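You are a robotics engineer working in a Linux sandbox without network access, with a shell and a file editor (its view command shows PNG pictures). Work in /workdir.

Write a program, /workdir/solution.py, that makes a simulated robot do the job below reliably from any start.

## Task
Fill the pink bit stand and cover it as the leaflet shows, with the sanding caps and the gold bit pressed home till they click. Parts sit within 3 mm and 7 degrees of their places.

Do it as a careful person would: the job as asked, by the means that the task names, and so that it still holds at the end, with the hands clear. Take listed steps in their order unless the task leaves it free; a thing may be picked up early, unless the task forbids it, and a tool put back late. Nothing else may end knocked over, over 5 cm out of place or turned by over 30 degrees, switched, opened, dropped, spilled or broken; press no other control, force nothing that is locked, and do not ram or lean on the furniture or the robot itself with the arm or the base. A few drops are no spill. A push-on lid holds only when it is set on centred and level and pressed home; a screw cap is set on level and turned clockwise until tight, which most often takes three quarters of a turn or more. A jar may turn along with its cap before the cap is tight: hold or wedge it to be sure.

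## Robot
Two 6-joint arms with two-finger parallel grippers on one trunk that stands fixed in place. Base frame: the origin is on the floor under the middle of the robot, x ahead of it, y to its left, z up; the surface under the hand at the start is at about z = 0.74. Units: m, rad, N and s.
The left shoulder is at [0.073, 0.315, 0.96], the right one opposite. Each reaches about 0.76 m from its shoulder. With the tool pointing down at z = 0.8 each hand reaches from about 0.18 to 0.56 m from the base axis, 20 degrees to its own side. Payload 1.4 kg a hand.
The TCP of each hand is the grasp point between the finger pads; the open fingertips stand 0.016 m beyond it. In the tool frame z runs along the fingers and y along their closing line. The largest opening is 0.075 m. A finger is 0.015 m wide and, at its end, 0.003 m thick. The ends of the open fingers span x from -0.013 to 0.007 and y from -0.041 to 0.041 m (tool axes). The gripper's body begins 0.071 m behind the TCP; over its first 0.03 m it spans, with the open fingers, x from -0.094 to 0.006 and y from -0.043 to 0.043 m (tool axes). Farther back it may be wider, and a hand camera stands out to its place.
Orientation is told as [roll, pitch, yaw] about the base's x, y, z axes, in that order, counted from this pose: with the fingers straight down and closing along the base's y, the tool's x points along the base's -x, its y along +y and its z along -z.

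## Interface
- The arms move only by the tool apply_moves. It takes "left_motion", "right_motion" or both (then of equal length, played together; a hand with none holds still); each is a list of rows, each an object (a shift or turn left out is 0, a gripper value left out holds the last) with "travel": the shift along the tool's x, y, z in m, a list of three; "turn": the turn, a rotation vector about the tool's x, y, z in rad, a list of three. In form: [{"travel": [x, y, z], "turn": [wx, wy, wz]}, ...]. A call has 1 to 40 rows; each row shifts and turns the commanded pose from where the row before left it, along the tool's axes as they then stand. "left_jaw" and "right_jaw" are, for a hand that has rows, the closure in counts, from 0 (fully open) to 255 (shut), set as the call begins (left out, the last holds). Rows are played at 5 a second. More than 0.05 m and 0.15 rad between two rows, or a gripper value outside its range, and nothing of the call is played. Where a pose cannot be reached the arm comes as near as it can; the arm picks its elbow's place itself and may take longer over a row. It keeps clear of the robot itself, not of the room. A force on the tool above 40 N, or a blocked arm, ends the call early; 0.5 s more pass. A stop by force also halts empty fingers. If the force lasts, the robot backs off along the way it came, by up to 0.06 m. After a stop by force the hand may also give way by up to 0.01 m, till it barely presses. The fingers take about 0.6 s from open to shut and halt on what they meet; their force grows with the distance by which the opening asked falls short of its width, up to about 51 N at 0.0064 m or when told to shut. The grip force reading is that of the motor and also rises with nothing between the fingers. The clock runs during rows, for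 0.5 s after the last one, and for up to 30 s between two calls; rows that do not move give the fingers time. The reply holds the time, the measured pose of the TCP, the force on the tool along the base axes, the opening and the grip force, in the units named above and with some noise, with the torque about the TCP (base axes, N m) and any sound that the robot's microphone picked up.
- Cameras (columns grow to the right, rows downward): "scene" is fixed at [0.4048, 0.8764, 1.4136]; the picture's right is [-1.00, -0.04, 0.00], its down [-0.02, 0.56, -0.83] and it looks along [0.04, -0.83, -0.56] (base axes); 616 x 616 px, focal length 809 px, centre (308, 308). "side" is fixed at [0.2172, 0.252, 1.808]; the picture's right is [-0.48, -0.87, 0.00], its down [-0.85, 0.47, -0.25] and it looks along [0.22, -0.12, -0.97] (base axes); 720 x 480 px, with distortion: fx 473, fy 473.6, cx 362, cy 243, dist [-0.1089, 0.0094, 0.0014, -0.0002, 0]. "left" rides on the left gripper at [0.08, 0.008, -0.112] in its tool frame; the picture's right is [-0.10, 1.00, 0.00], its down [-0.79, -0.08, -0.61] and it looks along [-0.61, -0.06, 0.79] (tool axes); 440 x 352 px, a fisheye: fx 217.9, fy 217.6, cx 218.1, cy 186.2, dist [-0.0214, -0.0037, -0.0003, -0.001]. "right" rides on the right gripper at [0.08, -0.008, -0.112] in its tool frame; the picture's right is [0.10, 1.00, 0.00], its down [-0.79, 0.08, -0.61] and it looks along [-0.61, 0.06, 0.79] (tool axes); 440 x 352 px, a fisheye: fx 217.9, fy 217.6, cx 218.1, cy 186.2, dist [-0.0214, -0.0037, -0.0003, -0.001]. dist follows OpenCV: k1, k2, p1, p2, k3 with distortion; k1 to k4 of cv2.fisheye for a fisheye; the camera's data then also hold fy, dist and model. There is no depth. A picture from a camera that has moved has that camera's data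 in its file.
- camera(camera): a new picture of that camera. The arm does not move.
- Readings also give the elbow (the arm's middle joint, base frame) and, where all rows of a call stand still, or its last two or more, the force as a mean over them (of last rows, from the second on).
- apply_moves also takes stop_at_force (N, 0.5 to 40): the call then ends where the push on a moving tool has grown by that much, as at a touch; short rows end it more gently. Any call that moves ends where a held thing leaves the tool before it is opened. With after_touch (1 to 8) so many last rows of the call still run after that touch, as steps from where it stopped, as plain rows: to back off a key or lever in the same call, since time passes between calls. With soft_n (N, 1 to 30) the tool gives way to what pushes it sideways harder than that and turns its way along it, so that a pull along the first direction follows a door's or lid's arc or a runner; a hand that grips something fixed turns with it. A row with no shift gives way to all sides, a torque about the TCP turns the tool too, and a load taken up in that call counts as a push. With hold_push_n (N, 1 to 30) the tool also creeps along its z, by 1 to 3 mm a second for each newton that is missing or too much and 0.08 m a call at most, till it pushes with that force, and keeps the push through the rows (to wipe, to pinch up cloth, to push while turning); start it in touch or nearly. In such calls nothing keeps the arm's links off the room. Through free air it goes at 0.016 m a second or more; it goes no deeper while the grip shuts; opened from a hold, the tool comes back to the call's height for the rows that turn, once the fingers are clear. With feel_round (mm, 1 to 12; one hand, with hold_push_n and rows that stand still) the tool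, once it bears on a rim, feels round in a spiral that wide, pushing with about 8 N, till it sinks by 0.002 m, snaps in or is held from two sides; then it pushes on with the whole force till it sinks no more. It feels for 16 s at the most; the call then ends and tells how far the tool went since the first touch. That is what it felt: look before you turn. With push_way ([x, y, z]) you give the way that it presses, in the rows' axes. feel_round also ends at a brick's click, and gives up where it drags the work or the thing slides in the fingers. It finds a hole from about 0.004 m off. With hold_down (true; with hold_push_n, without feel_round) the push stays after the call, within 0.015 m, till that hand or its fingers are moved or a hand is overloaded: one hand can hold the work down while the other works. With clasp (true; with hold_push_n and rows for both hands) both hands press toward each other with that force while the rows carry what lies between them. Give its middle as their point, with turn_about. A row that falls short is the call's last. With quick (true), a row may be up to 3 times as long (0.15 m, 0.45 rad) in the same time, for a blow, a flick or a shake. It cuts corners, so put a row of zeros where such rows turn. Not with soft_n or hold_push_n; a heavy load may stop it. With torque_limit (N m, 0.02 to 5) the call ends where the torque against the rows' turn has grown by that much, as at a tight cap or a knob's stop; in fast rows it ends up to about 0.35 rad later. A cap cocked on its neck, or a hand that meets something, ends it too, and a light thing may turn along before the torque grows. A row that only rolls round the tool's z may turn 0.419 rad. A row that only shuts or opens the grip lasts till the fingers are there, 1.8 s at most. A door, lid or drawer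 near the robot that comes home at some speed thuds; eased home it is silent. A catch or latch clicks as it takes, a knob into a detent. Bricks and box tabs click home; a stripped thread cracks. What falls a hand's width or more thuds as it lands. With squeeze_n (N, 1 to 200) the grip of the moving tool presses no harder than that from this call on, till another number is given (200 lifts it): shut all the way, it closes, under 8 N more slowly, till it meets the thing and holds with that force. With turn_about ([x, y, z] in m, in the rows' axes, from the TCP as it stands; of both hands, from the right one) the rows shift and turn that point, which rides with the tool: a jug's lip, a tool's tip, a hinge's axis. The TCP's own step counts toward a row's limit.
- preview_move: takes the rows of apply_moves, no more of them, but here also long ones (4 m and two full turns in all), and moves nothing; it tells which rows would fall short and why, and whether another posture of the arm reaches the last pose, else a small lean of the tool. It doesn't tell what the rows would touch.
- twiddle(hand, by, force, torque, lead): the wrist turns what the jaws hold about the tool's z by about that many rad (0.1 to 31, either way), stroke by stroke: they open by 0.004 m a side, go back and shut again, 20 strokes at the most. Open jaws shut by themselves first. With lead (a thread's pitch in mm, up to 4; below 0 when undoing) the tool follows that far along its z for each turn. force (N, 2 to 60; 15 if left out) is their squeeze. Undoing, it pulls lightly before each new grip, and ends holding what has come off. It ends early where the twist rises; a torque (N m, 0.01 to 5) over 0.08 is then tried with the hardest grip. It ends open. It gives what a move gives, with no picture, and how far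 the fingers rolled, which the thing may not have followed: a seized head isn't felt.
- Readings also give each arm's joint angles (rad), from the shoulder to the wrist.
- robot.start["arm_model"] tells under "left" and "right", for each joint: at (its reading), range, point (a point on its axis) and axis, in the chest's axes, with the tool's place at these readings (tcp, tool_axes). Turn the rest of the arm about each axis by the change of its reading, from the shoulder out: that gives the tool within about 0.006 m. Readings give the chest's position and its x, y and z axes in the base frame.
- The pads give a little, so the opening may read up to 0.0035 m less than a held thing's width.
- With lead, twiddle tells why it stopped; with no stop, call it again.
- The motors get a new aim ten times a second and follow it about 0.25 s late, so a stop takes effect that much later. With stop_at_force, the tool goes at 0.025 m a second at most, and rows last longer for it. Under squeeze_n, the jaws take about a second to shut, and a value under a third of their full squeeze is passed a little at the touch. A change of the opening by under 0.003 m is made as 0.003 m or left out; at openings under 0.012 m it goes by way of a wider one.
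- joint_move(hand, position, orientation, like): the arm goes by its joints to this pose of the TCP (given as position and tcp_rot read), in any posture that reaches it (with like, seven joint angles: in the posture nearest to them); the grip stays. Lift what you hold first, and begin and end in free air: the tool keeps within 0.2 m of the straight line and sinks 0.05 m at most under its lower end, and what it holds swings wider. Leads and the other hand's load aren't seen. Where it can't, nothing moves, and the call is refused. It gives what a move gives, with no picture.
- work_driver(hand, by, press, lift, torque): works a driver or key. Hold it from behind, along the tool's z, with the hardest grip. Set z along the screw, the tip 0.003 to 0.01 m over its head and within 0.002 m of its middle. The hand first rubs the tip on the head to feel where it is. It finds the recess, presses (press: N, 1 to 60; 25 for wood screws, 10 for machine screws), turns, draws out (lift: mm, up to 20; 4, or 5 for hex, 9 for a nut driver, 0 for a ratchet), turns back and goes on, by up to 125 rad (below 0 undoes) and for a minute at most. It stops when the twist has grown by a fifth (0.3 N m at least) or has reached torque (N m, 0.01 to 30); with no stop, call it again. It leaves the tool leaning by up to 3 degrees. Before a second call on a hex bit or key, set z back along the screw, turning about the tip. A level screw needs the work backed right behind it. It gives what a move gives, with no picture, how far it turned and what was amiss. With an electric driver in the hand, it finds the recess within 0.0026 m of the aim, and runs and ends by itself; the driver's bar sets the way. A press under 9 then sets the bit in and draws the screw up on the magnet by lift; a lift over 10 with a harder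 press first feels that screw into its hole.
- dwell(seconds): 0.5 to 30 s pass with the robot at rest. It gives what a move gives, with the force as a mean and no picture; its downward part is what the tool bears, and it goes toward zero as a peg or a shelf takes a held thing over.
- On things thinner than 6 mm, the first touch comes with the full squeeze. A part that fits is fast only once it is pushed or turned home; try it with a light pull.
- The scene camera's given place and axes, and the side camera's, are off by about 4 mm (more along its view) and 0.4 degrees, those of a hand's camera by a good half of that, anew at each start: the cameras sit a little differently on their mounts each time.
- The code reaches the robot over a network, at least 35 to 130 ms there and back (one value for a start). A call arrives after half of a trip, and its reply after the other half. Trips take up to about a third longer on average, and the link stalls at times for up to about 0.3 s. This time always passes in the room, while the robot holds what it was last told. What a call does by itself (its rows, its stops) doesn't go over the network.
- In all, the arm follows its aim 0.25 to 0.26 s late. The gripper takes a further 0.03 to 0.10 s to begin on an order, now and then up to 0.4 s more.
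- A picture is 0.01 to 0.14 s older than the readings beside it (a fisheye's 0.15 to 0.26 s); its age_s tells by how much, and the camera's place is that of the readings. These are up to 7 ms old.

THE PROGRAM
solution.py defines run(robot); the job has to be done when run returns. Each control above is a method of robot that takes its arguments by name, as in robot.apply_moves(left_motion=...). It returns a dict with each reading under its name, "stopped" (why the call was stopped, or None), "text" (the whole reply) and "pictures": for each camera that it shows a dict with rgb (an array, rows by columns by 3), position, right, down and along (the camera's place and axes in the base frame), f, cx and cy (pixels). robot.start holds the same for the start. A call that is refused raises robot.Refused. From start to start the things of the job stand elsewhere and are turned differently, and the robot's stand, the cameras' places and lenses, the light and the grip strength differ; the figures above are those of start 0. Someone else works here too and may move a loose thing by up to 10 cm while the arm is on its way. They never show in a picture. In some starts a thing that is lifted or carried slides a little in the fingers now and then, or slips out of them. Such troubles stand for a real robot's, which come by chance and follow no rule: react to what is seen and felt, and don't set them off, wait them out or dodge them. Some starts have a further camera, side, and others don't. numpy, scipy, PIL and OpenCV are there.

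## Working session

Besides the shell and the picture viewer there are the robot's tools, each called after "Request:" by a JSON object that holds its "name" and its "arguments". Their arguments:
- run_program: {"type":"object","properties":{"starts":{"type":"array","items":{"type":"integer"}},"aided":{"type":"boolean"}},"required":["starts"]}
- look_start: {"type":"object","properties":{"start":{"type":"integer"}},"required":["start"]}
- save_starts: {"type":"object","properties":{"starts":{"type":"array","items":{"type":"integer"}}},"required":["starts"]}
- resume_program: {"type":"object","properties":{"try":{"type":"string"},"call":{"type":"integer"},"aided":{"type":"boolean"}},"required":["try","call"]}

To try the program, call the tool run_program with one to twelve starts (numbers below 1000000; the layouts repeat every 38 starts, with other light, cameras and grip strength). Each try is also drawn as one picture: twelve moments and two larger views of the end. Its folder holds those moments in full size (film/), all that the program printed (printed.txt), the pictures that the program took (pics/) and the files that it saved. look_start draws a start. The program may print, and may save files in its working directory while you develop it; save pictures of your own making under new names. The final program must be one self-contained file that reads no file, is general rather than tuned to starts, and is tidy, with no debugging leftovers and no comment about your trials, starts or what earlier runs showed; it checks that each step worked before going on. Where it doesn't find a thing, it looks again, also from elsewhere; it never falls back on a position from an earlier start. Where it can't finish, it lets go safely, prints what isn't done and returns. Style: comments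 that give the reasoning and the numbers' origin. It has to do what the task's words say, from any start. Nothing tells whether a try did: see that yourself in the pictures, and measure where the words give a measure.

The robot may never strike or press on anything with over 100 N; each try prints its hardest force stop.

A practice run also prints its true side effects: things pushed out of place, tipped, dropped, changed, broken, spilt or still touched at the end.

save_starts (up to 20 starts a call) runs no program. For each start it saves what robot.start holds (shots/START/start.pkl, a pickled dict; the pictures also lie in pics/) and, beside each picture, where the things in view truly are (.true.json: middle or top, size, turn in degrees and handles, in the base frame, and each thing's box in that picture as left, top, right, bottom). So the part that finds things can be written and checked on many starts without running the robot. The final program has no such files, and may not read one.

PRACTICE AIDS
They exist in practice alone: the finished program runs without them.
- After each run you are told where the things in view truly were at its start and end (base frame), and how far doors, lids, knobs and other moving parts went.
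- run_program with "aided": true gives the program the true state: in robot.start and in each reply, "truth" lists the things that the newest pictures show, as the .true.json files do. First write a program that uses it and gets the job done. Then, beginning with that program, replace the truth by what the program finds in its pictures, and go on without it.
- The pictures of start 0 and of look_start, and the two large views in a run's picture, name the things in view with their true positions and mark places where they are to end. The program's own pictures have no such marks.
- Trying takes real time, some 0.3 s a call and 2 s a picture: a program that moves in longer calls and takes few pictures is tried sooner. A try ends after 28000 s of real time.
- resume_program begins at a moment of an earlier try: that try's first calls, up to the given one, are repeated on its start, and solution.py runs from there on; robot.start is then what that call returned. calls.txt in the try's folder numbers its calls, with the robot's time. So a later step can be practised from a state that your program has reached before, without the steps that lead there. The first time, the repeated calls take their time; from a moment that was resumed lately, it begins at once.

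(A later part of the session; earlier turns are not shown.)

```bash
cd /workdir/src; cat a_base.py b_arm.py
```

```text
import copy

import cv2
import numpy as np
from scipy import ndimage
from scipy.optimize import linear_sum_assignment

MM = 0.001
DEG = np.pi / 180
TABLE = 0.74                       # height of the table top; the world frame is tied to it
EX, EY, UP = np.eye(3)
HANDS = ("left", "right")
OTHER = {"left": "right", "right": "left"}
DOWN_POSE = np.diag([-1.0, 1.0, -1.0])   # tool axes when roll, pitch and yaw read zero
RANDOM = np.random.default_rng(0)


# ---------------------------------------------------------------- geometry

def unit(v):
    v = np.asarray(v, float)
    return v / np.maximum(np.linalg.norm(v, axis=-1, keepdims=True), 1e-12)


def norm(v):
    return np.linalg.norm(v, axis=-1)


def cross(a, b):
    """np.cross without its overhead, which dominates on arrays as small as these."""
    a, b = np.asarray(a, float), np.asarray(b, float)
    return a[..., [1, 2, 0]] * b[..., [2, 0, 1]] - a[..., [2, 0, 1]] * b[..., [1, 2, 0]]


def rot(v):
    return cv2.Rodrigues(np.array(v, float))[0]


def rotvec(R):
    v = 0.5 * np.array([R[2, 1] - R[1, 2], R[0, 2] - R[2, 0], R[1, 0] - R[0, 1]])
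    s, c = np.sqrt(v @ v), 0.5 * (R[0, 0] + R[1, 1] + R[2, 2] - 1)
    if c < -0.99:
        return cv2.Rodrigues(np.ascontiguousarray(R))[0].ravel()
    return v * (np.arctan2(s, c) / s) if s > 1e-12 else v


def angle(a, b):
    return np.arctan2(norm(cross(a, b)), np.sum(np.multiply(a, b), -1))


def turn_onto(a, b):
    """The least rotation that takes direction a to direction b."""
    return rot(unit(cross(a, b)) * angle(a, b))


def across(axis):
    """Two unit vectors square to an axis and to each other."""
    u = unit(cross(axis, EX if abs(axis[0]) < 0.8 else EY))
    return u, cross(axis, u)


def frame(R=None, p=(0, 0, 0)):
    M = np.eye(4)
    if R is not None:
        M[:3, :3] = R
    M[:3, 3] = p
    return M


def flat_frame(x, y, yaw):
    """Frame of a thing that stands on the table."""
    return frame(rot(UP * yaw), (x, y, TABLE))


def inverse(M):
    return frame(M[:3, :3].T, -M[:3, :3].T @ M[:3, 3])


def carry(M, points):
    return np.asarray(points, float) @ M[:3, :3].T + M[:3, 3]


def shifted(M, d):
    return frame(M[:3, :3], M[:3, 3] + d)


def nudge(v):
    """Small motion from six numbers: shift, then rotation vector."""
    return frame(rot(v[3:]), v[:3])


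def twist(M):
    """The six numbers of a small motion."""
    return np.r_[M[:3, 3], rotvec(M[:3, :3])]


def blend(A, B, t):
    turn = rotvec(A[:3, :3].T @ B[:3, :3])
    return frame(A[:3, :3] @ rot(turn * t), A[:3, 3] + (B[:3, 3] - A[:3, 3]) * t)


def gap(A, B):
    """Distance and angle between two poses."""
    return norm(A[:3, 3] - B[:3, 3]), norm(rotvec(A[:3, :3].T @ B[:3, :3]))


def circle(n):
    a = (np.arange(n) + 0.5) * 2 * np.pi / n
    return np.stack([np.cos(a), np.sin(a), 0 * a], 1)


def grid(xs, ys, z):
    return np.stack(np.broadcast_arrays(np.asarray(xs)[:, None], np.asarray(ys)[None, :], z), -1)


class Box:
    """A box given by two corners in a frame of its own."""

    def __init__(self, low, high, colour=None, M=np.eye(4)):
        self.low, self.high = np.array(low, float), np.array(high, float)
        self.colour, self.M = colour, M

    def at(self, M):
        return Box(self.low, self.high, self.colour, M @ self.M)

    def local(self, points):
        return (points - self.M[:3, 3]) @ self.M[:3, :3]

    def corners(self):
        pick = np.array([[i, j, k] for i in (0, 1) for j in (0, 1) for k in (0, 1)])
        return carry(self.M, np.where(pick, self.high, self.low))

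    def distance(self, points):
        """Signed distance, negative inside."""
        p = self.local(points)
        d = np.maximum(self.low - p, p - self.high)
        return norm(np.maximum(d, 0)) + np.minimum(d.max(-1), 0)

    def entry(self, eye, points):
        """Where the sight lines to the points enter the box (1 = at the point), inf if never."""
        o = self.local(eye)
        d = self.local(points) - o
        d = np.where(np.abs(d) < 1e-9, 1e-9, d)
        a, b = (self.low - o) / d, (self.high - o) / d
        near, far = np.minimum(a, b).max(-1), np.maximum(a, b).min(-1)
        return np.where((near < far) & (far > 0), near, np.inf)


# ---------------------------------------------------------------- pictures

WOOD = np.array([165.0, 135.0, 102.0])   # every picture is balanced to show the table like this
FISHEYE_RIM = 1.03                       # radius of the lit part of a hand's picture, in focal lengths


class View:
    """One picture with its lens, its corrected pose and the pixels that show the room."""

    def __init__(self, camera, picture):
        self.camera = camera
        self.raw = picture["rgb"]
        self.rgb = self.raw.astype(np.float32)
        self.focal = np.array([picture["f"], picture.get("fy", picture["f"])], float)
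        self.centre = np.array([picture["cx"], picture["cy"]], float)
        self.model, self.dist = picture.get("model"), picture.get("dist")
        axes = np.array([picture["right"], picture["down"], picture["along"]], float).T
        u, _, vt = np.linalg.svd(axes)
        self.told = frame(u @ vt, picture["position"])
        self.pose = self.told
        self.free = np.zeros(self.raw.shape[:2], np.uint8)
        self.free[2:-2, 2:-2] = 1
        if self.model == "fisheye":        # its picture is round, and black in the corners
            v, u = np.indices(self.free.shape)
            self.free[np.hypot(u - self.centre[0], v - self.centre[1]) > FISHEYE_RIM * self.focal[0]] = 0
        self.marks = []                    # the landmarks that gave its pose
        self.shared = {}                   # images derived from it, made when first needed

    @property
    def eye(self):
        return self.pose[:3, 3]

    def seen_from(self, M):
        """The same picture, with its pose given in the frame M."""
        view = copy.copy(self)
        view.pose = inverse(M) @ self.pose
        return view

    def lens(self, c):
        """Pixels of points given in the camera's frame."""
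        if self.model == "fisheye":
            r = np.maximum(np.hypot(c[..., 0], c[..., 1]), 1e-9)
            t = np.minimum(np.arctan2(r, c[..., 2]), 1.6)
            t2, k = t * t, self.dist
            xy = c[..., :2] * (t * (1 + t2 * (k[0] + t2 * (k[1] + t2 * (k[2] + t2 * k[3])))) / r)[..., None]
        else:
            xy = c[..., :2] / np.maximum(c[..., 2:], 1e-3)
        return xy * self.focal + self.centre

    def project(self, points):
        return self.lens((points - self.eye) @ self.pose[:3, :3])

    def rays(self, uv):
        """Unit sight lines of pixels, in the world's axes."""
        xy = (np.asarray(uv, float) - self.centre) / self.focal
        if self.model != "fisheye":
            c = unit(np.concatenate([xy, np.ones_like(xy[..., :1])], -1))
        else:
            bent = np.maximum(norm(xy), 1e-9)
            t, k = bent, self.dist
            for _ in range(5):
                t2 = np.minimum(t * t, 2.5)
                t = bent / (1 + t2 * (k[0] + t2 * (k[1] + t2 * (k[2] + t2 * k[3]))))
            c = np.concatenate([xy * (np.sin(t) / bent)[..., None], np.cos(t)[..., None]], -1)
        return c @ self.pose[:3, :3].T

    def scale(self, points):
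        """Pixels per metre at these points."""
        return self.focal[0] / norm(points - self.eye)

    def read(self, uv, image=None, how=cv2.INTER_LINEAR):
        """Values of the picture (or of an image of its size) at pixel positions of any shape."""
        image = self.rgb if image is None else image
        flat = np.asarray(uv, np.float32).reshape(-1, 2)
        n, width = len(flat), min(max(len(flat), 1), 4096)      # remap takes no longer rows
        padded = np.zeros((max(-(-n // width), 1) * width, 2), np.float32)
        padded[:n] = flat
        out = cv2.remap(image, padded.reshape(-1, width, 2), None, how)
        return out.reshape((-1,) + image.shape[2:])[:n].reshape(np.shape(uv)[:-1] + image.shape[2:])

    def shows(self, uv):
        return self.read(uv, self.free, cv2.INTER_NEAREST) > 0

    def without(self, clouds, margin):
        """The same picture, less the convex hulls of some point clouds widened by some pixels."""
        view = copy.copy(self)
        view.free = self.free.copy()
        for points in clouds:
            c = (points - self.eye) @ self.pose[:3, :3]
            uv = self.lens(c[c[:, 2] > 0.1 * norm(c)])
            if len(uv) >= 3:
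                hull = cv2.convexHull(np.round(np.clip(uv, -3000, 3000)).astype(np.int32))
                cv2.fillConvexPoly(view.free, hull, 0)
                if margin:
                    cv2.polylines(view.free, [hull], True, 0, 2 * margin)
        return view

    def balance(self, last_gain):
        """Take out colour cast and exposure, with the bare wood as the reference."""
        uv = self.project(grid(np.arange(0.24, 0.66, 0.006), np.arange(-0.5, 0.55, 0.006), TABLE))
        c = self.read(uv[self.shows(uv)])
        wood = c[(c[:, 0] > 1.02 * c[:, 1]) & (c[:, 0] < 1.45 * c[:, 1]) & (c[:, 1] > 1.1 * c[:, 2])
                 & (c[:, 0] > 60) & (c[:, 0] < 250)]
        gain = WOOD / np.median(wood, 0) if len(wood) > 200 else last_gain
        self.rgb = self.raw.astype(np.float32) * gain.astype(np.float32)
        return gain
from a_base import *


# ---------------------------------------------------------------- the arms
# Lengths and ranges are those of robot.start["arm_model"]. Both arms are built alike: a turn about
# the upright, three pitch joints, a yaw joint and a roll, whose axis passes 44 mm beside the TCP.

SHOULDER = {"left": np.array([0.06, 0.3, 0.96]), "right": np.array([0.06, -0.3, 0.96])}
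UPPER_ARM, FOREARM, FOREARM_RISE, WRIST, HAND, HAND_OFFSET = 0.264, 0.245, 0.06, 0.074, 0.1663, 0.044
JOINT_AXES = (2, 1, 1, 1, 2, 0)
ELBOW_KINK = np.arctan2(FOREARM_RISE, FOREARM)
LOW_LIMIT = np.array([-2.0, -1.536, ELBOW_KINK + 0.2 - np.pi / 2, -1.536, -1.536, -2.06])
HIGH_LIMIT = np.array([2.0, 2.06, 1.48, 1.536, 1.536, 2.06])


def spin(axis, angles):
    """Frames turned about one of their own axes, for an array of angles."""
    M = np.zeros(np.shape(angles) + (4, 4))
    a, b = (axis + 1) % 3, (axis + 2) % 3
    M[..., axis, axis] = M[..., 3, 3] = 1
    M[..., a, a] = M[..., b, b] = np.cos(angles)
    M[..., b, a] = np.sin(angles)
    M[..., a, b] = -M[..., b, a]
    return M


def twist_slopes(M, point):
    """Shift of a point and turn (world axes) for each of the six small motions of frame M."""
    R = M[:3, :3]
    return np.block([[R, cross(R.T, point - M[:3, 3]).T], [np.zeros((3, 3)), R]])


class Arm:
    """Kinematics of one arm, as its motors read it and as it truly is. The difference is a small
    motion ahead of each joint, one at the TCP and one at the camera's mount."""

    def __init__(self, hand):
        self.shoulder = SHOULDER[hand]
        steps = (self.shoulder, (0.02, 0, 0), (0, 0, UPPER_ARM), (FOREARM, 0, FOREARM_RISE), (WRIST, 0, 0), (0, 0, 0))
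        self.links = [frame(None, p) for p in steps] + [frame(rot(EY * np.pi / 2), (HAND, 0, -HAND_OFFSET))]
        self.mount = np.eye(4)             # the camera in the tool's frame, as it is given
        self.set_errors(np.zeros(48))

    def set_errors(self, x):
        small = [nudge(v) for v in x.reshape(8, 6)]
        self.true_links = [link @ e for link, e in zip(self.links, small)]
        self.true_mount = self.mount @ small[7]

    def chain(self, q, links):
        """The frames ahead of the six joints, then the tool's. q may hold many postures."""
        frames = [links[0]]
        for i, axis in enumerate(JOINT_AXES):
            frames.append(frames[-1] @ spin(axis, q[..., i]) @ links[i + 1])
        return frames

    def read_pose(self, q):
        return self.chain(q, self.links)[-1]

    def pose(self, q):
        return self.chain(q, self.true_links)[-1]

    def jacobian(self, q, point):
        frames = self.chain(q, self.true_links)
        return np.stack([twist_slopes(M, point)[:, 3 + axis] for M, axis in zip(frames, JOINT_AXES)], 1)

    def read_angles(self, M):
        """The posture (elbow up) in which the motors read the pose M."""
        x, z = M[..., :3, 0], M[..., :3, 2]
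        w = M[..., :3, 3] - HAND * z - HAND_OFFSET * x - self.shoulder
        base = np.arctan2(w[..., 1], w[..., 0])
        R = spin(2, -base)[..., :3, :3] @ M[..., :3, :3]
        pitch = np.arctan2(-R[..., 2, 2], R[..., 0, 2])
        yaw = np.arcsin(np.clip(R[..., 1, 2], -1, 1))
        R = (spin(2, -yaw) @ spin(1, -pitch))[..., :3, :3] @ R
        roll = np.arctan2(R[..., 1, 0], -R[..., 2, 0])
        out = np.hypot(w[..., 0], w[..., 1]) - 0.02 - WRIST * np.cos(pitch)
        up = w[..., 2] + WRIST * np.sin(pitch)
        fore = np.hypot(FOREARM, FOREARM_RISE)
        bend = np.arccos(np.clip((out * out + up * up - UPPER_ARM ** 2 - fore ** 2) / (2 * UPPER_ARM * fore), -1, 1))
        lean = np.arctan2(out, up) - np.arctan2(fore * np.sin(bend), UPPER_ARM + fore * np.cos(bend))
        elbow = bend + ELBOW_KINK - np.pi / 2
        return np.stack([base, lean, elbow, pitch - lean - elbow, yaw, roll], -1)

    def angles(self, M, passes=4):
        """The posture in which the tool truly has the pose M; each pass gains a digit."""
        q = self.read_angles(M)
        for _ in range(passes):
            q = self.read_angles(self.read_pose(q) @ np.linalg.inv(self.pose(q)) @ M)
        return q


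def leeway(q):
    """Least distance of a posture from the joints' limits; negative if it is out of reach."""
    return np.minimum(q - LOW_LIMIT, HIGH_LIMIT - q).min(-1)


def reading_pose(reply, hand):
    roll, pitch, yaw = reply[hand + "_tcp_rot"]
    return frame(rot(UP * yaw) @ rot(EY * pitch) @ rot(EX * roll) @ DOWN_POSE, reply[hand + "_position"])


# ---------------------------------------------------------------- the shape of a hand
# From the robot's data and from pictures that one hand took of the other. A finger is a wedge:
# straight on the camera's side, flaring on the other, and thicker toward its root.

TIP, FINGER_EDGE, WIDE_OPEN = 0.016, 0.0065, 0.075
FINGER_Z = np.array([-0.071, -0.052, -0.046, -0.033, -0.012, 0.004, TIP])
FINGER_FLARE = np.array([-0.094, -0.094, -0.072, -0.050, -0.030, -0.016, -0.003])
FINGER_THICK = np.array([0.030, 0.027, 0.023, 0.0165, 0.0075, 0.0046, 0.0025])
HAND_BOXES = [Box((-0.094, -0.050, -0.100), (0.007, 0.050, -0.062)),      # body
              Box((-0.076, -0.032, -0.200), (-0.012, 0.032, -0.100)),     # motor and roll joint
              Box((-0.012, -0.010, -0.130), (0.070, 0.010, -0.112)),      # camera's boom
              Box((0.070, -0.020, -0.137), (0.102, 0.020, -0.103))]       # camera
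# A rougher cover of the same, to keep the two arms apart: x, y, z and radius.
HAND_BALLS = np.array([(-3, 0, 0, 20), (-15, 0, -28, 35), (-15, 25, -70, 42), (-15, -25, -70, 42), (-70, 25, -72, 42),
                       (-70, -25, -72, 42), (-44, 0, -125, 48), (-44, 0, -170, 50), (30, 0, -121, 25),
                       (86, 0, -120, 31)]) * MM


def within_pad(p):
    """How far points (tool frame) lie inside the fingers' side view; 0.7 is the cosine of the flare."""
    x, z = p[..., 0], p[..., 2]
    return np.minimum(np.minimum(FINGER_EDGE - x, TIP - z), 0.7 * (x - np.interp(z, FINGER_Z, FINGER_FLARE)))


def finger_distance(p, opening):
    """Signed distance of points (tool frame) from the nearer finger."""
    y, z = np.abs(p[..., 1]) - opening / 2, p[..., 2]
    a = np.maximum(-within_pad(p), FINGER_Z[0] - z)
    b = np.maximum(-y, 0.95 * (y - np.interp(z, FINGER_Z, FINGER_THICK)))
    return np.hypot(np.maximum(a, 0), np.maximum(b, 0)) + np.minimum(np.maximum(a, b), 0)


def hand_distance(p, opening):
    d = finger_distance(p, opening)
    behind = p[..., 2] < -0.02
    d[behind] = np.min([d[behind]] + [box.distance(p[behind]) for box in HAND_BOXES], 0)
    return d


def shut_hand():
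    """Points on the edges of a shut hand, dense at the fingertips, and how each moves as it opens."""
    rows = []
    for z in (TIP, 0.012, 0.007, 0.001, -0.005, -0.012, -0.022, -0.033, -0.046, -0.052):
        flare, thick = np.interp(z, FINGER_Z, FINGER_FLARE), np.interp(z, FINGER_Z, FINGER_THICK)
        rows += [(x, side * y, z, side / 2) for x in np.linspace(flare, FINGER_EDGE, 3)
                 for y in (0, thick) for side in (-1, 1)]
    for box in HAND_BOXES:
        xs, ys, zs = np.linspace(box.low, box.high, 3).T
        rows += [(x, y, z, 0) for x in xs for y in ys for z in zs]
    rows = np.array(rows)
    return rows[:, :3], rows[:, 3:] * EY


SHUT_HAND, HAND_SPREAD = shut_hand()


def hand_points(opening):
    return SHUT_HAND + np.asarray(opening)[..., None, None] * HAND_SPREAD
```

```bash
cd /workdir/src; cat c_marks.py d_track.py
```

```text
from b_arm import *


# ---------------------------------------------------------------- the landmarks
# Sizes are measured from pictures, in frames under the middle of each block, plate or cover.

STAND_TOP = 20 * MM
STAND_BOXES = [Box((-0.1035, -0.0423, 0), (0.152, 0.0423, 0.0077), "stand"),
               Box((-0.094, -0.0335, 0), (0.094, 0.0335, 0.019), "stand")]       # under its chamfer
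CUP = np.array([0.125, 0, 0.050])            # middle of the cup's rim
CUP_BOX = Box((0.110, -0.015, 0), (0.140, 0.015, 0.050), "stand")
STAND_COLOUR = np.array([120.0, 88.0, 96.0])
# The leaflet's plan: for each bit its hole (mm), and the radius and colour of the ring round it.
RINGS = {"orange": (-75, 16, 7.6, (180, 96, 58)), "blue": (-45, 16, 7.6, (61, 74, 139)),
         "green": (-15, 16, 7.6, (70, 112, 73)), "yellow": (15, 16, 7.6, (180, 153, 73)),
         "pink": (45, 16, 7.6, (183, 113, 141)), "white": (75, 16, 7.6, (189, 178, 181)),
         "small mandrel": (-60, -16, 6.1, (102, 67, 57)), "medium mandrel": (-30, -16, 7.3, (102, 67, 57)),
         "large mandrel": (0, -16, 8.7, (102, 67, 57)), "purple": (30, -16, 7.6, (86, 53, 107)),
         "red": (60, -16, 7.6, (137, 50, 54))}
HOLES = {name: np.array([x * MM, y * MM, STAND_TOP]) for name, (x, y, _, _) in RINGS.items()}

TRAY_TOP = 20 * MM
LEDGE = 6 * MM
TRAY_BOXES = [Box((-0.0858, -0.0668, 0), (0.0662, 0.0668, 0.0055), "tray"),
              Box((-0.049, -0.0666, 0), (0.049, 0.0666, 0.0206), "tray")]
TRAY_COLOUR = np.array([68.0, 77.0, 84.0])
TRAY_HOLES = grid(np.arange(-1, 2) * 0.032, np.arange(-1.5, 2) * 0.032, TRAY_TOP).reshape(-1, 3)
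HOLE_DEPTH = 14 * MM                       # in both

PLATE_BOX = Box((-0.075, -0.105, 0), (0.075, 0.105, 0.006), "tray")
HOLDER = np.array([0.050, 0.061, 0.006])     # where the handpiece's foot stands on the plate
HOLDER_BOX = Box(HOLDER - (0.015, 0.015, 0), HOLDER + (0.015, 0.015, 0.032), "tray")

COVER_BOX = Box((-0.097, -0.036, 0), (0.097, 0.036, 0.059))
KNOB_BOX = Box((-0.009, -0.009, 0.059), (0.009, 0.009, 0.075))
COVER_RIMS = [(0.0955, 0.0346, 0.0015), (0.0952, 0.0344, 0.0575)]      # the purple frames' centre lines
PURPLE = unit([0.5, -1, 0.5])              # colour weights that see those, and neither wood nor plate
LIGHT = unit(np.ones(3))                   # colour weights that see brightness


def tint(colour, against):
    """Weights that see a colour but give zero for another one in any light or shade."""
    b = unit(against)
    return unit(colour - (colour @ b) * b)


class Edges:
    """Points on the edges of a thing: place, tangent, outward direction, the colour weights under
    which the picture gets darker on the way out, and the number of the edge that each is on."""

    def __init__(self, point, tangent, outward, weight, group=0):
        self.point = np.reshape(point, (-1, 3))
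        self.tangent, self.outward, self.weight = (
            np.broadcast_to(a, self.point.shape) for a in (tangent, outward, weight))
        self.group = np.broadcast_to(group, len(self.point))

    def fields(self):
        return self.point, self.tangent, self.outward, self.weight, self.group

    def only(self, keep):
        return Edges(*(a[keep] for a in self.fields()))

    @staticmethod
    def join(many):
        *fields, _ = (np.concatenate(a) for a in zip(*(e.fields() for e in many)))
        first = np.cumsum([0] + [e.group.max(initial=0) + 1 for e in many])
        return Edges(*fields, np.concatenate([e.group + n for e, n in zip(many, first)]))

    def in_picture(self, view):
        """Pixel positions and outward unit normals."""
        uv = view.project(self.point)
        t = unit(view.project(self.point + MM * self.tangent) - uv)
        n = np.stack([t[:, 1], -t[:, 0]], 1)
        out = view.project(self.point + MM * self.outward) - uv
        return uv, n * np.where(np.sum(n * out, 1) < 0, -1, 1)[:, None]


def ring_edges(centre, radius, weight, n=14):
    c = circle(n)
    return Edges(centre + radius * c, cross(UP, c), c, weight)


def outline(boxes, eye, weight, feet=True, step=5 * MM):
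    """Edges along which boxes (in their common frame, as is the eye) stand out against the table."""
    found = []
    for box in boxes:
        for a, b in ((0, 1), (1, 0)):
            for side, bound in ((-1, box.low), (1, box.high)):
                facing = (eye[a] - bound[a]) * side > 0
                if facing and not feet:
                    continue
                p = np.zeros((int((box.high[b] - box.low[b]) / step), 3))
                p[:, a], p[:, 2] = bound[a], box.low[2] if facing else box.high[2]
                p[:, b] = np.linspace(box.low[b] + 3 * MM, box.high[b] - 3 * MM, len(p))
                found.append(Edges(p, np.eye(3)[b], side * np.eye(3)[a], weight))
    edges = Edges.join(found)
    beside = edges.point + 1.5 * MM * edges.outward
    return edges.only(np.all([box.entry(eye, beside) == np.inf for box in boxes], 0))


def stand_edges(eye):
    rings = Edges.join([ring_edges(HOLES[name], r * MM, tint(np.array(c, float), STAND_COLOUR))
                        for name, (_, _, r, c) in RINGS.items()])
    # The polished sides mirror the table, so only top edges serve.
    rim = outline(STAND_BOXES, eye, -tint(WOOD, STAND_COLOUR), feet=False, step=8 * MM)
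    edges = Edges.join([rings, rim])
    return edges.only(CUP_BOX.entry(eye, edges.point) == np.inf)


def tray_edges(eye):
    holes = [ring_edges(hole, 2.7 * MM, -LIGHT, 6) for hole in TRAY_HOLES]
    return Edges.join(holes + [outline(TRAY_BOXES, eye, -tint(WOOD, TRAY_COLOUR))])


def plate_edges(eye):
    return outline([PLATE_BOX], eye, -tint(WOOD, TRAY_COLOUR), step=6 * MM)


def cover_edges(eye):
    """Both sides of each bar of the two frames; the clear walls hide none of them."""
    bars = []
    for x, y, z in COVER_RIMS:
        corners = np.array([(x, y, z), (-x, y, z), (-x, -y, z), (x, -y, z)])
        for a, b in zip(corners, np.roll(corners, 1, 0)):
            p = a + np.linspace(0.06, 0.94, int(norm(b - a) / 0.012) + 2)[:, None] * (b - a)
            sideways = unit(cross(b - a, p - eye))
            bars += [Edges(p + side * 2.1 * MM * sideways, unit(b - a), side * sideways, PURPLE) for side in (-1, 1)]
    return Edges.join(bars)


def finger_edges():
    """Outline of the wide open fingers (tool frame), as the hand's own camera sees it. The corners
    (mm; y from the pad outward) are a mean over pictures with many different mounts."""
    inner = [(-8.5, 0, 10), (-15.5, 0.3, 4), (-22.7, 0.7, -4), (-29.2, 1, -12), (-37.4, 1.5, -22), (-46.7, 2, -33)]
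    outer = [(6.2, 3.1, 12), (6.3, 4.6, 4), (6.3, 6, -4), (6.3, 7.3, -12), (6.4, 12.2, -24), (6.4, 18.8, -40)]
    tip = [(4.9, 0.6, 16.3), (4.9, 1, 16.3)]
    edges = []
    for side in (-1, 1):
        for corners, outward in ((inner, -EY), (outer, EY), (tip, UP)):
            p = (np.array(corners) * MM + EY * WIDE_OPEN / 2) * (1, side, 1)
            edges += [Edges(p[:-1] + t * np.diff(p, axis=0), unit(np.diff(p, axis=0)), outward * (1, side, 1), -LIGHT)
                      for t in (1 / 6, 1 / 2, 5 / 6)]
    return Edges(*Edges.join(edges).fields()[:4])        # one outline: all of it blurs alike


def edge_strengths(view, uv, normal, weight, offsets):
    """Fall of the weighted colour, per pixel, at offsets along the normals."""
    along = np.stack([-normal[:, 1], normal[:, 0]], 1)
    step = offsets[1] - offsets[0]
    pad = int(np.ceil(2.4 / step))
    u = offsets[0] + step * np.arange(-pad, len(offsets) + pad)
    line = uv[:, None] + u[None, :, None] * normal[:, None]
    colours = sum(view.read(line + k * along[:, None]) for k in (-0.8, 0, 0.8)) / 3
    profile = np.einsum("nuc,nc->nu", colours, weight)
    x = step * np.arange(-pad, pad + 1)
    kernel = -x * np.exp(-x * x / (2 * 0.8 ** 2))
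    kernel /= np.sum(-x * kernel)
    return np.lib.stride_tricks.sliding_window_view(profile, len(x), 1) @ kernel


def strongest(strength, offsets):
    """Place and height of each row's peak, and whether it lies inside the row."""
    i = strength.argmax(1)
    inside = (i > 0) & (i < len(offsets) - 1)
    i = np.clip(i, 1, len(offsets) - 2)
    a, b, c = (strength[np.arange(len(i)), i + k] for k in (-1, 0, 1))
    fine = np.clip(0.5 * (a - c) / np.minimum(a - 2 * b + c, -1e-6), -1, 1)
    return offsets[i] + fine * (offsets[1] - offsets[0]), b, inside


def find_edges(view, edges, reach):
    """Where the edges really show, within reach pixels: (which, pixel, normal, trust)."""
    uv, normal = edges.in_picture(view)
    offsets = np.arange(-reach, reach + 0.1, 0.5)
    place, height, inside = strongest(edge_strengths(view, uv, normal, edges.weight, offsets), offsets)
    uv = uv + place[:, None] * normal
    ok = inside & (height > 1.5) & view.shows(uv + 2 * normal) & view.shows(uv - 2 * normal)
    return ok, uv[ok], normal[ok], np.minimum(height[ok] / 6, 1)


def pixel_slopes(view, points, normal):
    """Change of the pixel along each normal for each of the six small motions of the points' frame."""
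    uv = view.project(points)
    g = np.stack([np.sum((view.project(points + 1e-4 * e) - uv) * normal, 1) / 1e-4 for e in np.eye(3)], 1)
    return np.hstack([g, cross(points, g)])


def best_shift(view, edges, reach):
    """The shift in the picture, up to reach pixels, that puts most of the edges on real ones, and
    its votes."""
    if "slopes" not in view.shared:
        soft = cv2.GaussianBlur(view.rgb, (0, 0), 1.3)
        view.shared["slopes"] = np.concatenate([cv2.Sobel(soft, -1, 1, 0), cv2.Sobel(soft, -1, 0, 1)], 2) / 8
    pad = 2 * reach
    slopes = cv2.copyMakeBorder(view.shared["slopes"] * view.free[..., None], *[pad] * 4, cv2.BORDER_CONSTANT)
    uv, normal = edges.in_picture(view)
    weight = -(normal[:, :, None] * edges.weight[:, None, :]).reshape(-1, 6).astype(np.float32)
    votes = np.zeros((pad + 1, pad + 1), np.float32)
    for (u, v), w in zip(np.round(uv).astype(int) + reach, weight):
        patch = slopes[max(v, 0):v + pad + 1, max(u, 0):u + pad + 1]
        if patch.shape[:2] == votes.shape:
            votes += np.clip(patch @ w, -2, 4)
    return np.array(np.unravel_index(votes.argmax(), votes.shape)[::-1]) - reach, votes.max()


def register(view, edges, spread, first=np.zeros(6), reach=4):
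    """Fit a body to its edges in one picture, whose pose is given in the body's frame. spread is the
    covariance of the body's six small motions, first a guess of them. Returns the motion, its new
    covariance and the number of edge points that agree."""
    # More unknowns take up what points have in common: blur and shadows move a whole edge by some
    # 0.5 px, and the errors of model and lens move the whole picture by some 0.15 px.
    groups = edges.group.max() + 1
    prior = np.diag(1 / np.array([1] * 6 + [0.15] * 2 + [0.5] * groups) ** 2)
    prior[:6, :6] = np.linalg.inv(spread)
    x = np.r_[first, np.zeros(2 + groups)]
    for width in (reach, max(reach / 2, 2.5), 2.5):
        ok, uv, normal, trust = find_edges(view.seen_from(nudge(x[:6])), edges, width)
        points, member = edges.point[ok], np.eye(groups)[edges.group[ok]]
        for tolerance in np.geomspace(width / 2, max(width / 6, 0.8), 3):
            local = view.seen_from(nudge(x[:6]))
            J = np.hstack([pixel_slopes(local, points, normal), normal, member])
            miss = np.sum((uv - local.project(points)) * normal, 1)
            left = miss - J[:, 6:] @ x[6:]
            w = trust / (1 + (left / tolerance) ** 2) / (1 + (miss / (2 * tolerance)) ** 2) ** 2 / 0.6 ** 2
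            H = prior + J.T @ (J * w[:, None])
            x += np.linalg.solve(H, J.T @ (w * left) - prior @ x)
    return nudge(x[:6]), np.linalg.inv(H)[:6, :6], np.sum(trust * (np.abs(miss) < 1.2))


def stand_likeness(c):
    """Of all large things only the stand has less green than both red and blue."""
    return (c[..., 2] > 0.97 * c[..., 1]) & (c[..., 0] > 1.15 * c[..., 1])


def tray_likeness(c):
    return (c[..., 2] > 1.05 * c[..., 0]) & (c[..., 1] > c[..., 0]) & (c[..., 1] < 130)


def filled(d):
    """Template of a footprint with a bare band round it, by the distance from its outline."""
    return (d < 0) * 1.0 - 0.5 * ((d > 0.008) & (d < 0.02))


def find_shape(view, image, height, box, template, yaws, ys):
    """Best place for a box's outline in an image of votes, taken to lie at a height: (score, frame)."""
    step = 4 * MM
    xs, ys = np.arange(0.15, 0.8, step), np.arange(*ys, step)
    uv = view.project(grid(xs, ys, TABLE + height))
    votes = view.read(uv, image.astype(np.float32)) * view.shows(uv)
    cells = grid(np.arange(-42, 43) * step, np.arange(-42, 43) * step, 0)
    prism = Box(box.low - UP, box.high + UP)
    best = (-np.inf, None)
    for yaw in yaws:
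        kernel = template(prism.distance(cells @ rot(UP * yaw))).astype(np.float32)
        score = cv2.filter2D(votes, -1, kernel / np.abs(kernel).sum(), borderType=cv2.BORDER_CONSTANT)
        i, j = np.unravel_index(score.argmax(), score.shape)
        if score[i, j] > best[0]:
            best = score[i, j], flat_frame(xs[i], ys[j], yaw)
    return best


def stand_guesses(view):
    """The footprint alone does not tell which end has the cup, so both ways are offered."""
    votes = 2.0 * stand_likeness(view.rgb) - 1
    score, M = find_shape(view, votes, 0.012, STAND_BOXES[0], filled, np.arange(0, 180, 3) * DEG, (-0.4, 0.35))
    middle = (STAND_BOXES[0].low[0] + STAND_BOXES[0].high[0]) / 2
    return [M, M @ frame(rot(UP * np.pi), (2 * middle, 0, 0))] if score > 0.3 else []


def tray_guesses(view):
    """The tray stands square to the table, on the robot's left; the like plate on the right is not it."""
    votes = 2.0 * tray_likeness(view.rgb) - 1
    score, M = find_shape(view, votes, 0.012, TRAY_BOXES[0], filled, np.arange(-12, 13, 3) * DEG, (-0.05, 0.5))
    return [M] if score > 0.3 else []


def plate_guesses(view):
    """Part of the plate is seen through the cover, which makes it redder but leaves it dark."""
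    c = view.rgb
    votes = 2.0 * ((c[..., 2] > 0.95 * c[..., 0]) & (c[..., 1] < 130)) - 1
    score, M = find_shape(view, votes, 0.006, PLATE_BOX, filled, np.arange(-24, 25, 3) * DEG, (-0.6, 0.0))
    return [M] if score > 0.3 else []


def cover_guesses(view):
    """The upper frame is the brighter and more often in sight; the cover may lean on the plate's edge."""
    purple = cv2.GaussianBlur(view.rgb @ PURPLE.astype(np.float32), (0, 0), 1)
    votes = np.clip(cv2.morphologyEx(purple, cv2.MORPH_TOPHAT, np.ones((7, 7))) / 10, 0, 1)
    score, M = find_shape(view, cv2.GaussianBlur(votes, (0, 0), 1.5), 0.062, COVER_BOX,
                          lambda d: (np.abs(d + MM) < 3 * MM) * 1.0, np.arange(0, 180, 3) * DEG, (-0.62, 0.35))
    return [shifted(M, UP * 4 * MM)] if score > 0.15 else []
from c_marks import *


# ---------------------------------------------------------------- calibration on the job
# The motors' readings miss the fingertips by more than a hole is wide, and differently in each
# posture. So every picture of a hand is matched to the stand, the tray and the hand's own fingers,
# and one Kalman filter learns from that where the landmarks are and how each arm is truly built.

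SLACK = 1.2e-3                     # rad of play in each joint ...
SLACK_TRAVEL = 0.15                # ... which is new after the joint has turned this far
LANDMARKS = {"tray": (tray_edges, tray_guesses), "stand": (stand_edges, stand_guesses),
             "plate": (plate_edges, plate_guesses), "cover": (cover_edges, cover_guesses)}
ON_TABLE = np.array([0, 0, 0.3 * MM, 2e-3, 2e-3, 0])      # a landmark lies flat, but for this
PROPPED = np.array([0, 0, 3 * MM, 0.06, 0.03, 0])         # the cover need not
IN_HAND = np.array([3 * MM, 3 * MM, 3 * MM, 0.03, 0.03, 0.03])      # how well a hand knows what it holds
SHOVED = np.array([0.01, 0.01, 0, 0, 0, 0.08])            # how well a footprint gives its place


class Tracker:
    ARM = {"left": 0, "right": 54}        # 48 errors of the build, then the 6 joints' play
    BODY = {name: 108 + 6 * k for k, name in enumerate(LANDMARKS)}

    def __init__(self):
        self.arms = {hand: Arm(hand) for hand in HANDS}
        self.anchor = {}                  # for each landmark found, the frame its motion counts from
        # The sizes are those that the robot's description gives: millimetres and some degrees.
        build = np.tile([3 * MM] * 3 + [0.015] * 3, (8, 1))
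        build[0] = 0.02
        build[range(6), 3 + np.array(JOINT_AXES)] = 0.05
        build[7] = [2.2 * MM] * 3 + [4e-3] * 3
        arm = np.r_[build.ravel(), [SLACK] * 6]
        self.P = np.diag(np.r_[arm, arm, np.zeros(6 * len(LANDMARKS))] ** 2)
        self.x = np.zeros(len(self.P))

    def body(self, name):
        i = self.BODY[name]
        return self.anchor[name] @ nudge(self.x[i:i + 6])

    def camera(self, hand, q):
        return self.arms[hand].pose(q) @ self.arms[hand].true_mount

    def apply(self, step):
        self.x += step
        for hand, i in self.ARM.items():
            errors = self.x[i:i + 48].reshape(8, 6).copy()
            errors[range(6), 3 + np.array(JOINT_AXES)] += self.x[i + 48:i + 54]
            self.arms[hand].set_errors(errors)

    def joints_turned(self, hand, turns):
        at = self.ARM[hand] + 48 + np.arange(6)
        kept = np.exp(-np.abs(turns) / SLACK_TRAVEL)
        self.P[at] *= kept[:, None]
        self.P[:, at] *= kept
        self.P[at, at] += (1 - kept ** 2) * SLACK ** 2
        self.x[at] *= kept
        self.apply(0)

    def loosen(self, name, spread):
        at = self.BODY[name] + np.arange(6)
        self.P[at, at] += np.square(spread)

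    def slopes(self, hand, q, name):
        """A landmark's frame (for None: the hand's own), and how it seems to move for the hand's
        camera with each unknown."""
        arm, i = self.arms[hand], self.ARM[hand]
        frames = arm.chain(q, arm.true_links)
        frames.append(frames[-1] @ arm.true_mount)
        M = self.body(name) if name else frames[6]
        G = np.zeros((6, len(self.x)))
        into = -np.kron(np.eye(2), M[:3, :3].T)
        for k in range(8) if name else [7]:
            G[:, i + 6 * k:i + 6 * k + 6] = into @ twist_slopes(frames[k], M[:3, 3])
        G[:, i + 48:i + 54] = G[:, i + 6 * np.arange(6) + 3 + np.array(JOINT_AXES)]
        if name:
            G[:, self.BODY[name]:self.BODY[name] + 6] = np.eye(6)
        return M, G

    def match(self, view, hand, q, name):
        """Fit a landmark or the fingers: (agreeing edge points, those in view, surprise, the fit)."""
        M, G = self.slopes(hand, q, name)
        S = G @ self.P @ G.T
        view.pose = self.camera(hand, q)
        local = view.seen_from(M)
        edges = LANDMARKS[name][0](local.eye) if name else finger_edges()
        uv, normal = edges.in_picture(local)
        seen = local.shows(uv)
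        if seen.sum() < 25:
            return 0, 0, 0, None
        J = pixel_slopes(local, edges.point[seen], normal[seen])
        doubt = np.sqrt(np.percentile(np.sum(J @ S * J, 1), 90))          # in pixels
        first = np.zeros(6)
        if doubt > 1.5:
            shift, _ = best_shift(local, edges, int(min(3.5 * doubt, 40)))
            first = np.linalg.solve(np.linalg.inv(S) + J.T @ J / 4, J.T @ normal[seen] @ shift / 4)
        motion, spread, agreeing = register(local, edges, S, first, np.clip(2 * doubt, 4, 9))
        surprise = twist(motion) @ np.linalg.solve(S, twist(motion))
        seen = local.shows(local.project(carry(motion, edges.point)))
        return agreeing, seen.sum(), surprise, (inverse(view.pose) @ M @ motion, spread)

    def learn(self, hand, q, name, fit):
        """Move all unknowns so that the body lies before the camera as it was fitted."""
        seen, spread = fit
        for _ in range(2):
            M, G = self.slopes(hand, q, name)
            S = G @ self.P @ G.T
            gain = np.linalg.solve(S, G @ self.P).T
            self.apply(gain @ twist(inverse(M) @ self.camera(hand, q) @ seen))
        self.P -= gain @ (S - spread) @ gain.T
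        self.P = (self.P + self.P.T) / 2

    def place(self, name, M, spread=None):
        """Start a landmark afresh at a guessed place."""
        at = self.BODY[name] + np.arange(6)
        self.anchor[name] = M
        self.x[at], self.P[at], self.P[:, at] = 0, 0, 0
        self.loosen(name, SHOVED + (PROPPED if name == "cover" else ON_TABLE) if spread is None else spread)

    def explanations(self, view, hand, q, name):
        """Copies of the filter, in growing order of what they suppose has happened."""
        if name in self.anchor:
            yield [copy.deepcopy(self)]
            trial = copy.deepcopy(self)                  # the arm is off more than usual, or a nudge
            at = self.ARM[hand] + 48 + np.arange(6)
            trial.P[at, at] += (5 * SLACK) ** 2
            if name != "tray":
                trial.loosen(name, SHOVED / 4)
            yield [trial]
        view.pose = self.camera(hand, q)                 # not found yet, or carried off
        guesses = LANDMARKS[name][1](view)
        trials = [copy.deepcopy(self) for _ in guesses]
        for trial, M in zip(trials, guesses):
            trial.place(name, M)
        yield trials

    def follow(self, view, hand, q, name):
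        """Learn from one landmark in one picture. Returns whether it showed."""
        for trials in self.explanations(view, hand, q, name):
            fits = [(*trial.match(view, hand, q, name), trial) for trial in trials]
            if not fits:
                break
            agreeing, seen, surprise, fit, trial = max(fits, key=lambda f: f[0])
            if seen < 25:
                break
            afresh = not np.array_equal(trial.anchor[name], self.anchor.get(name))
            # 22 is the 0.1 % point of chi-square with six degrees of freedom.
            if agreeing > max(0.5 * seen, 45 if afresh else 0) and surprise < 22:
                self.anchor, self.x, self.P = trial.anchor, trial.x, trial.P
                self.learn(hand, q, name, fit)
                if afresh and name == "tray":
                    self.tie_world()
                return True
        return False

    def tie_world(self):
        """Let the world's frame be the tray's from now on, so that what has been found stays put
        while the arms are still being learnt."""
        at = self.BODY["tray"] + np.array([0, 1, 5])
        self.P -= self.P[:, at] @ np.linalg.solve(self.P[np.ix_(at, at)] + 1e-10 * np.eye(3), self.P[at])

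    def see_fingers(self, view, hand, q):
        agreeing, seen, _, fit = self.match(view, hand, q, None)
        if agreeing > 0.6 * seen:
            self.learn(hand, q, None, fit)
```

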